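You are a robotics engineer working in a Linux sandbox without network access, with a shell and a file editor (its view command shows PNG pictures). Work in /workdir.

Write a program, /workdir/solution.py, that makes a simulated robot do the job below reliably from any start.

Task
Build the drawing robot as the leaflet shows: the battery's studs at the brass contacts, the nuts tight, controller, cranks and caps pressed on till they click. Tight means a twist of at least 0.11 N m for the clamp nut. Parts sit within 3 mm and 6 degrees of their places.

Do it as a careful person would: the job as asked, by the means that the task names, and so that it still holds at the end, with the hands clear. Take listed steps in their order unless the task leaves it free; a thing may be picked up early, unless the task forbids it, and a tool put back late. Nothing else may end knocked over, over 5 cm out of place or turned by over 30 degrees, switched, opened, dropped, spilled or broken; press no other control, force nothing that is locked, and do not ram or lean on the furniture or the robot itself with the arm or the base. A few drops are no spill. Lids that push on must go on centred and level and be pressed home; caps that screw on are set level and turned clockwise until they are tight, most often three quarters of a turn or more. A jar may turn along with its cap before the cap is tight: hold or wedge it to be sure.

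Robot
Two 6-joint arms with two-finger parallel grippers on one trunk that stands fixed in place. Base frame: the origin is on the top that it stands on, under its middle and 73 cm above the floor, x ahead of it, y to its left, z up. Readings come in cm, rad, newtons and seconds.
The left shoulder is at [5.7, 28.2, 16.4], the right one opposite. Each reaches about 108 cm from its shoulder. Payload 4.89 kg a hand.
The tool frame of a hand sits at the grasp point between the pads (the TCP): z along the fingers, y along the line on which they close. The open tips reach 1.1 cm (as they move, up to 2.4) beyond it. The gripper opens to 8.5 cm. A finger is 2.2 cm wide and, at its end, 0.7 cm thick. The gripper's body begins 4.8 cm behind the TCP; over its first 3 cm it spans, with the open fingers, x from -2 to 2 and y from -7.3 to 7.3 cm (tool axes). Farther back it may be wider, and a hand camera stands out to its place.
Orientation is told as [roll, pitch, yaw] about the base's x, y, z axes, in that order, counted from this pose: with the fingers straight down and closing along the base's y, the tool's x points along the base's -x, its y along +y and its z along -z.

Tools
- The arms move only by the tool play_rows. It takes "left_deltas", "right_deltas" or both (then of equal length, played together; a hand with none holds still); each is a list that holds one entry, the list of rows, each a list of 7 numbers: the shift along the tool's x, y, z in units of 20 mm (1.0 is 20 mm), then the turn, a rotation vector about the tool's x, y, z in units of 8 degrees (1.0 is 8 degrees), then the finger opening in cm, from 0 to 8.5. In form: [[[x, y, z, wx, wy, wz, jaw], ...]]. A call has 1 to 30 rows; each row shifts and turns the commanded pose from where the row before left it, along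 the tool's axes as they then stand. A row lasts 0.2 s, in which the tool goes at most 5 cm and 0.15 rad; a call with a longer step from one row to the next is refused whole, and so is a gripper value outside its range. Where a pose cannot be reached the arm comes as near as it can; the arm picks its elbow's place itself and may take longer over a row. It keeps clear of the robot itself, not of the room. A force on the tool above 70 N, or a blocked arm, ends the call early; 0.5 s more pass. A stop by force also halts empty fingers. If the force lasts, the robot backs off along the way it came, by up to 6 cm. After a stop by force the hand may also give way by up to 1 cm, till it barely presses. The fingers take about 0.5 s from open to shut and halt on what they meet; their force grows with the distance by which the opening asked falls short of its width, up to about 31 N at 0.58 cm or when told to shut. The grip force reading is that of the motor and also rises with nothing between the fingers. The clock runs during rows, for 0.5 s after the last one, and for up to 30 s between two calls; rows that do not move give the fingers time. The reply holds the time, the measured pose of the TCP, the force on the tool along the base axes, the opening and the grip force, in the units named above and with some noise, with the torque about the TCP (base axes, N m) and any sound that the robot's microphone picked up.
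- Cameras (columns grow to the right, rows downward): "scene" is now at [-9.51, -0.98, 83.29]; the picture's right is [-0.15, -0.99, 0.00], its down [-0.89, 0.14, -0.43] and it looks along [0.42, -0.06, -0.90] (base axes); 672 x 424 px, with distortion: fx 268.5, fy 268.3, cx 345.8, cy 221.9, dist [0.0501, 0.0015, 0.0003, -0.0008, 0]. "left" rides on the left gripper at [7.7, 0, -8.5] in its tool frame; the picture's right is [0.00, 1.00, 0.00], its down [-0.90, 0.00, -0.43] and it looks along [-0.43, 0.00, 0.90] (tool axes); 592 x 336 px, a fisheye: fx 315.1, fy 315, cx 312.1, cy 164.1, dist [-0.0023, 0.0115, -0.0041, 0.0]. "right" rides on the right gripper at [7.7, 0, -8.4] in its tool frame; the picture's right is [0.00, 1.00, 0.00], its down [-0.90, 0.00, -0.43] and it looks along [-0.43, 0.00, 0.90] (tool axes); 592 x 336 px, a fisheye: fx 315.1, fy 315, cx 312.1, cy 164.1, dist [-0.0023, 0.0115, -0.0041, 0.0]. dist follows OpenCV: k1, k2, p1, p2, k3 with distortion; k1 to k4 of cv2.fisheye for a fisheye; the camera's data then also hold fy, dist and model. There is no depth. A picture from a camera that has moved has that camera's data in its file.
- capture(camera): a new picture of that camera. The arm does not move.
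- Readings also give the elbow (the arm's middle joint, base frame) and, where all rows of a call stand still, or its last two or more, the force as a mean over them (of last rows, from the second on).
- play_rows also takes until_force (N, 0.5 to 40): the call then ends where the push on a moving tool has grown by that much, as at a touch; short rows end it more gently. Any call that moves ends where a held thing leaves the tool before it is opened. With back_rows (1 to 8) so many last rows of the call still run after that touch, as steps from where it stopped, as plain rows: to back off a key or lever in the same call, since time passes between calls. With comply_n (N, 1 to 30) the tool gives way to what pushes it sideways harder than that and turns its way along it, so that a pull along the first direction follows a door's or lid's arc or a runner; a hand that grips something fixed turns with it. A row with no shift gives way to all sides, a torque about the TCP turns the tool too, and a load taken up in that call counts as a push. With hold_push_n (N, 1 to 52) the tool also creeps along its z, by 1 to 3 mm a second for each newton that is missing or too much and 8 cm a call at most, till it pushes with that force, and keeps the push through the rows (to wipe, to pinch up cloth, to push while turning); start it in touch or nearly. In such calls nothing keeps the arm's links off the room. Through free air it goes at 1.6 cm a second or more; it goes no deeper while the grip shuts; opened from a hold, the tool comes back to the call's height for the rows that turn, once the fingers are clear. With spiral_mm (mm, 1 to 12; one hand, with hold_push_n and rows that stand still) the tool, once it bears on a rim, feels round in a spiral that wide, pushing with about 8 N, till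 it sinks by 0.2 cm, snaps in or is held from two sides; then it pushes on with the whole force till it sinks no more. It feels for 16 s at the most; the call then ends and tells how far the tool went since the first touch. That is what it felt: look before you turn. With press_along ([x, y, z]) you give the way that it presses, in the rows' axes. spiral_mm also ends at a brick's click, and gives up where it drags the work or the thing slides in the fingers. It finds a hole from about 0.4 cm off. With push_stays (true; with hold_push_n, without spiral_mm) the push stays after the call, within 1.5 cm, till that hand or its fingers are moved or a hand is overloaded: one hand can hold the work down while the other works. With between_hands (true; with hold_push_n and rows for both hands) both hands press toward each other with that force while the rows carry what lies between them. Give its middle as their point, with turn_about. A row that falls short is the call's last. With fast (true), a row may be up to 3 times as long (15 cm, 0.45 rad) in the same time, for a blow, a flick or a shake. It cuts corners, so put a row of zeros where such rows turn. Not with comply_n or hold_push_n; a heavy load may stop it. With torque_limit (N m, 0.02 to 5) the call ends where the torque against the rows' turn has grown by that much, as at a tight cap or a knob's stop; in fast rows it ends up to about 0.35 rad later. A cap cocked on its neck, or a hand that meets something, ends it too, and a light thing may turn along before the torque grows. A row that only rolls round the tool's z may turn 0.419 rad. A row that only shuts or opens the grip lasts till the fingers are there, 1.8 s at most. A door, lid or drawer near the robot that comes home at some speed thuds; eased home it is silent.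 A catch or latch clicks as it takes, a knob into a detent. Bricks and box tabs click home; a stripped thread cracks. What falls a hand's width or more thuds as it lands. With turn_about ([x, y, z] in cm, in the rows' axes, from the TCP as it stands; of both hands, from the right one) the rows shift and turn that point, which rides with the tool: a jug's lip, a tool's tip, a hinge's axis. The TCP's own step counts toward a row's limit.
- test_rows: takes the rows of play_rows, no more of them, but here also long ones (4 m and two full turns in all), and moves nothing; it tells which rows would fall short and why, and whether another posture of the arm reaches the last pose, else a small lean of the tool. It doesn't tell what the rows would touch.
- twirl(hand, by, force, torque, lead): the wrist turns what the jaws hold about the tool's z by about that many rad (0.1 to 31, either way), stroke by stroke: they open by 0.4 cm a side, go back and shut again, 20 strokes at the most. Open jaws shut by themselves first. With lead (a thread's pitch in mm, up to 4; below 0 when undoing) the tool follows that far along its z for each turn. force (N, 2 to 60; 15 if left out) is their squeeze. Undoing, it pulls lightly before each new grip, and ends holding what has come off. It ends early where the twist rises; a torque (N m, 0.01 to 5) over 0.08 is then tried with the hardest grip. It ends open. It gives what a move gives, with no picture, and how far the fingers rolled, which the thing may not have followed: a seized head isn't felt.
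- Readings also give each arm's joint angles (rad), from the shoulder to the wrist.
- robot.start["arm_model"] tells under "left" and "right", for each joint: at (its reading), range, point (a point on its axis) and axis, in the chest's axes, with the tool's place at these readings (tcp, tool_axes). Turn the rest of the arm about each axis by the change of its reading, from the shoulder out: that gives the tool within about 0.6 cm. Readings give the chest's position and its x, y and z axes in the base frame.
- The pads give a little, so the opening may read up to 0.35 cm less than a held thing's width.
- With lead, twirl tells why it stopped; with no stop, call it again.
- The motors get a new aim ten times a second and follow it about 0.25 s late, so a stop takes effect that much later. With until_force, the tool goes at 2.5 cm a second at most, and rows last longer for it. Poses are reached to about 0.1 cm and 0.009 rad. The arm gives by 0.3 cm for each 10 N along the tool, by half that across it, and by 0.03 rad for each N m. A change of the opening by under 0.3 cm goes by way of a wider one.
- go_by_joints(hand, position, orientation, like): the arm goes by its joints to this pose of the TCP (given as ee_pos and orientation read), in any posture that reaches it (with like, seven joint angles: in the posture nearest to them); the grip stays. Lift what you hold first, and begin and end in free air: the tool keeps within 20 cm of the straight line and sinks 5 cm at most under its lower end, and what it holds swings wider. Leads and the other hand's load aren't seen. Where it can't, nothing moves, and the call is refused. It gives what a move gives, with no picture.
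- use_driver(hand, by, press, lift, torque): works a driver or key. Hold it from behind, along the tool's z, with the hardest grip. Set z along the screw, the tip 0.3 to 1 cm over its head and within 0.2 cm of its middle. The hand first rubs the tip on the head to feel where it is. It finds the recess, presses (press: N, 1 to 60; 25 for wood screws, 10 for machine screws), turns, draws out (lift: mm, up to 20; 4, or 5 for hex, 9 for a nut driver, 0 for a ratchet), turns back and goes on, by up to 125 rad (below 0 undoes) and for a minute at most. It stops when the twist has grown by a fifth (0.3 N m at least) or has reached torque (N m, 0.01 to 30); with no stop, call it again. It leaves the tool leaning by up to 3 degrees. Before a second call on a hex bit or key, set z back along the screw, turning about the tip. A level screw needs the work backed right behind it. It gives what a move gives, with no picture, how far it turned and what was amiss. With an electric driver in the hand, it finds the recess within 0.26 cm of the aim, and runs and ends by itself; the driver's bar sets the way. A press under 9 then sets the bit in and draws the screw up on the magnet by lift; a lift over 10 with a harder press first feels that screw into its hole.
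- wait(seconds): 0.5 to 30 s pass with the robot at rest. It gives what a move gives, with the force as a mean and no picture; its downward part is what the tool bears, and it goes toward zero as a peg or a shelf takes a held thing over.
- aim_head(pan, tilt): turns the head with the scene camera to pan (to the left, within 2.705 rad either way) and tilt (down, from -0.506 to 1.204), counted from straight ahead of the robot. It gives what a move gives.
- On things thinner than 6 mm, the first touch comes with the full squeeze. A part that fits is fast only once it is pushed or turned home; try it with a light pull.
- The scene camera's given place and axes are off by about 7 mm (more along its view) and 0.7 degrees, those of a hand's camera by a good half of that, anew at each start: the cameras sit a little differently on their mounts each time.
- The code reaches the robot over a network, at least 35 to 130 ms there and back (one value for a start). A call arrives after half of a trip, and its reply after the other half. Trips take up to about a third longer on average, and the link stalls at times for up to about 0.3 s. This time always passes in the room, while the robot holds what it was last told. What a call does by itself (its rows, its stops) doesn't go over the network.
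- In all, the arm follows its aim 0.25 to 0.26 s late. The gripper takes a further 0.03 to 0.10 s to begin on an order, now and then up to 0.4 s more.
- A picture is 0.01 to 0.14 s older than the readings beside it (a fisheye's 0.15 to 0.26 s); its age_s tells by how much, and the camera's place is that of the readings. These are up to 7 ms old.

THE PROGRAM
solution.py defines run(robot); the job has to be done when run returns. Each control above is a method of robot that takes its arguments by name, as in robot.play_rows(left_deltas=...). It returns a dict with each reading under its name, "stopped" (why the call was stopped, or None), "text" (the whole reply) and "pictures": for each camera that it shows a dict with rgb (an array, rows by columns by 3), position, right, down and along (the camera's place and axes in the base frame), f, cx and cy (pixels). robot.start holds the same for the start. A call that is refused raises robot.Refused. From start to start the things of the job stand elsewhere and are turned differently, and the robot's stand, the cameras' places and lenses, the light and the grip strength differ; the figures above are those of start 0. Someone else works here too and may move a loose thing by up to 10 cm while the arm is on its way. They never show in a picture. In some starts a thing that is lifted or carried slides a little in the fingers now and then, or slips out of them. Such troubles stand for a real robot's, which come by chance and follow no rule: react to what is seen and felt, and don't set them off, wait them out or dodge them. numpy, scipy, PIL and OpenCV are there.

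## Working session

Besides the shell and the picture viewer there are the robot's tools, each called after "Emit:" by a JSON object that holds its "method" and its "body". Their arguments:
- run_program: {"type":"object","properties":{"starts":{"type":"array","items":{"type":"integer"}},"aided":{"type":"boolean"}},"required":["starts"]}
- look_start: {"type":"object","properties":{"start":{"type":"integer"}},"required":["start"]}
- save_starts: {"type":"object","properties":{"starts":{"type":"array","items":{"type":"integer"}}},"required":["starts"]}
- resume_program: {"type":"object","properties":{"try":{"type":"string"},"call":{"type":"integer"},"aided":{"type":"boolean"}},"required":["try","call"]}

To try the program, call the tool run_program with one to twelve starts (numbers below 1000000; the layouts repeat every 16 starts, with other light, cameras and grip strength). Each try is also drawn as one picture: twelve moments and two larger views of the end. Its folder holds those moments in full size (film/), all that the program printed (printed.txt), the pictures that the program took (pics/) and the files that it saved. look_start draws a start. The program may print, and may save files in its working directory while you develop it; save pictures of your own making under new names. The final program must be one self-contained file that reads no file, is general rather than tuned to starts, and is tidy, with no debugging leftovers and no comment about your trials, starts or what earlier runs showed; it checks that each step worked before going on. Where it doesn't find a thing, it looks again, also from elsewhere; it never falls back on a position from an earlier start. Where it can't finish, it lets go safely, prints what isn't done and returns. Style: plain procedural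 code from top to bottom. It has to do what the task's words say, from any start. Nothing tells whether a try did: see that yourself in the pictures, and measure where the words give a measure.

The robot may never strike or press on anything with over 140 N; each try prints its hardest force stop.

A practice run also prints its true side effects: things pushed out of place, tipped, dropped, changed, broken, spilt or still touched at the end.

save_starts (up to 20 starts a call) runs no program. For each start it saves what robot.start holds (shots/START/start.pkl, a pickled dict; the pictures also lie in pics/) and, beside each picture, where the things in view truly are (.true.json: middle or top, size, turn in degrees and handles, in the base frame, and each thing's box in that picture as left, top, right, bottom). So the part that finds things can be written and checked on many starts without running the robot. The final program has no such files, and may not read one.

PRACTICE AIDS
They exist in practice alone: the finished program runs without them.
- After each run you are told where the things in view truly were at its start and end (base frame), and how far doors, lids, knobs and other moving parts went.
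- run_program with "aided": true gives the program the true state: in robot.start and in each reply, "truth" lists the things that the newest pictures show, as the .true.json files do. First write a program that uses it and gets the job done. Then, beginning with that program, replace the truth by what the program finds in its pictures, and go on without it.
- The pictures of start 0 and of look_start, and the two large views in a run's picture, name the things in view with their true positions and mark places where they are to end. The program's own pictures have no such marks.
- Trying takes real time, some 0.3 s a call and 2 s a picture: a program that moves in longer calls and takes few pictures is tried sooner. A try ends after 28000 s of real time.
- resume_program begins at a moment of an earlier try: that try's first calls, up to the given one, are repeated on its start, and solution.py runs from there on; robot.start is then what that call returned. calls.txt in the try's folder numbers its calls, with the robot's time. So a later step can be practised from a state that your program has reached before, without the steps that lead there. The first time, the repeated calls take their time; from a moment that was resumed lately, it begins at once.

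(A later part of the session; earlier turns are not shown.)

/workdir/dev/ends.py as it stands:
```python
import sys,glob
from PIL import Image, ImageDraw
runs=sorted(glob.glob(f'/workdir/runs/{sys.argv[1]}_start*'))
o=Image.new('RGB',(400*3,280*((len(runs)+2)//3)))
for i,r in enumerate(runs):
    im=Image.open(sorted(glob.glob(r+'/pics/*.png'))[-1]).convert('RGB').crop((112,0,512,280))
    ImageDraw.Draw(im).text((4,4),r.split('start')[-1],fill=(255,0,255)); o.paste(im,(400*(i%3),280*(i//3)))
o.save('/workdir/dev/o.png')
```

View /workdir/dev/o.png

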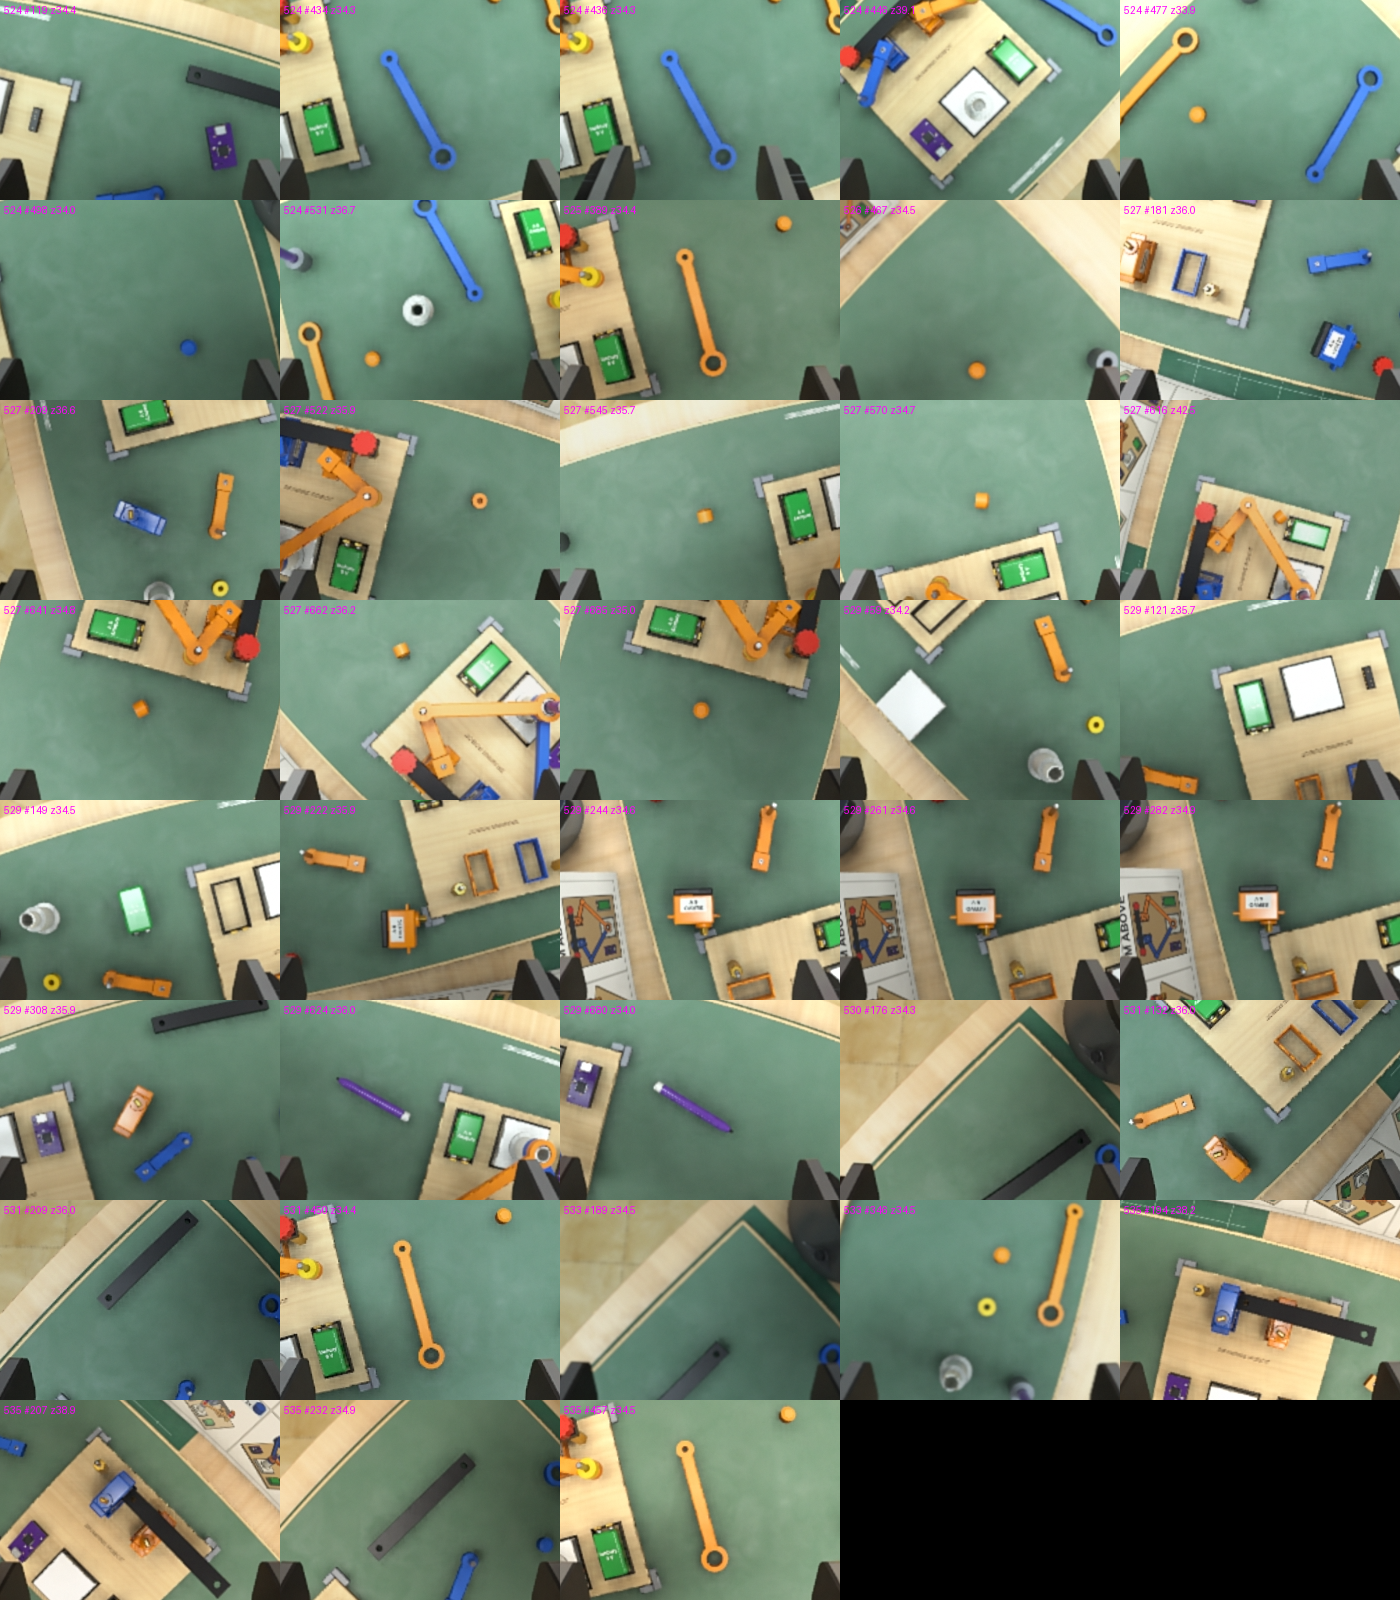

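```bash
cd /workdir; python3 dev/ends.py 028; cmp solution.py final_v2.py && python3 -m py_compile solution.py && echo "final in place"; grep -cE 'note\(|status\(|S\.dbg|#D|#F|open\(|pickle|truth|imread' solution.py
```

```text
final in place
0
```

View /workdir/dev/o.png

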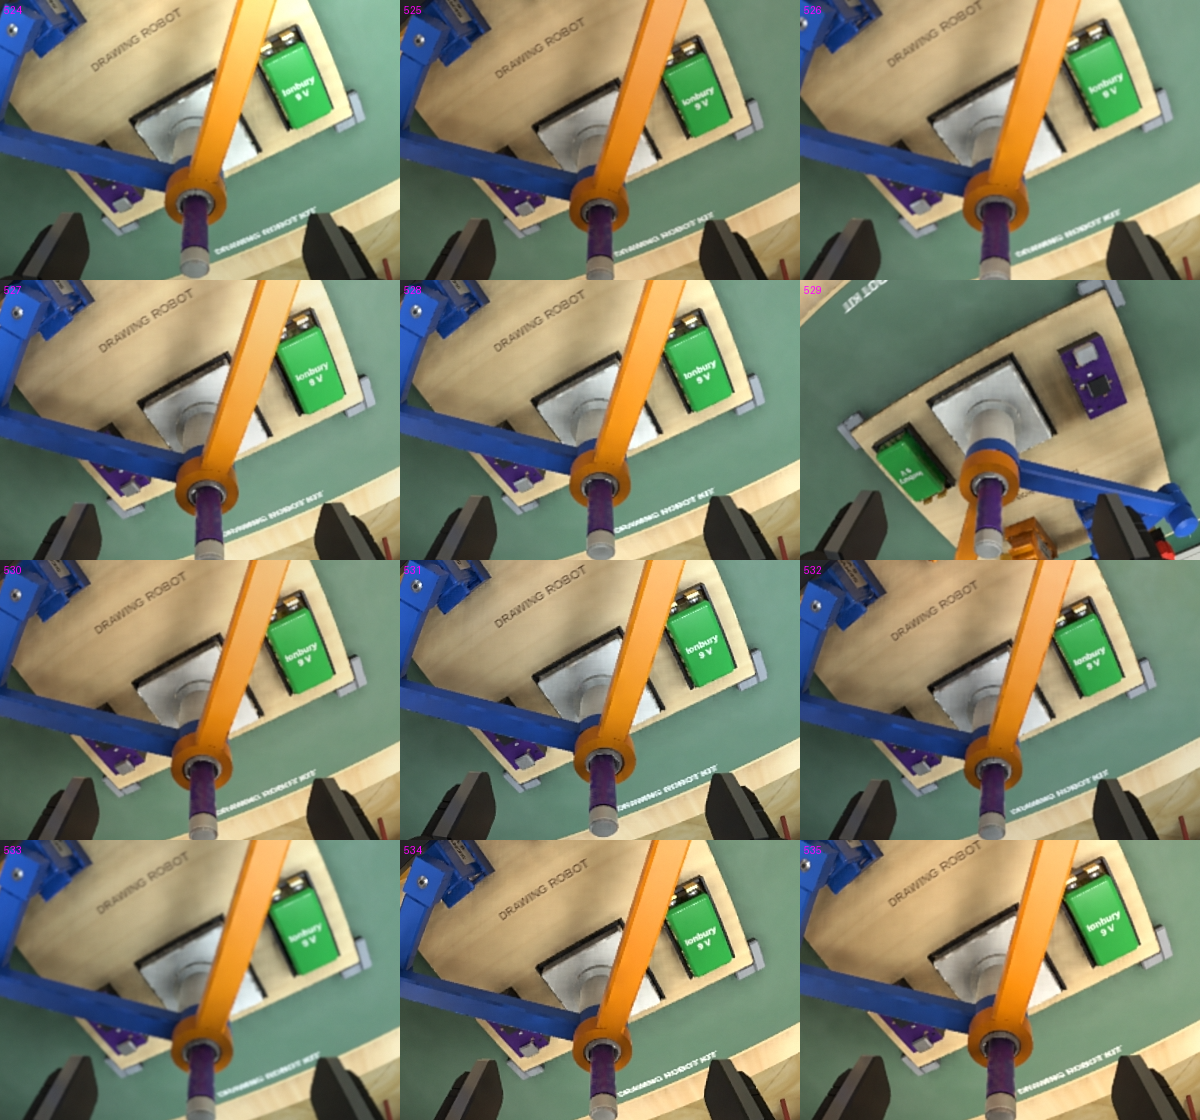

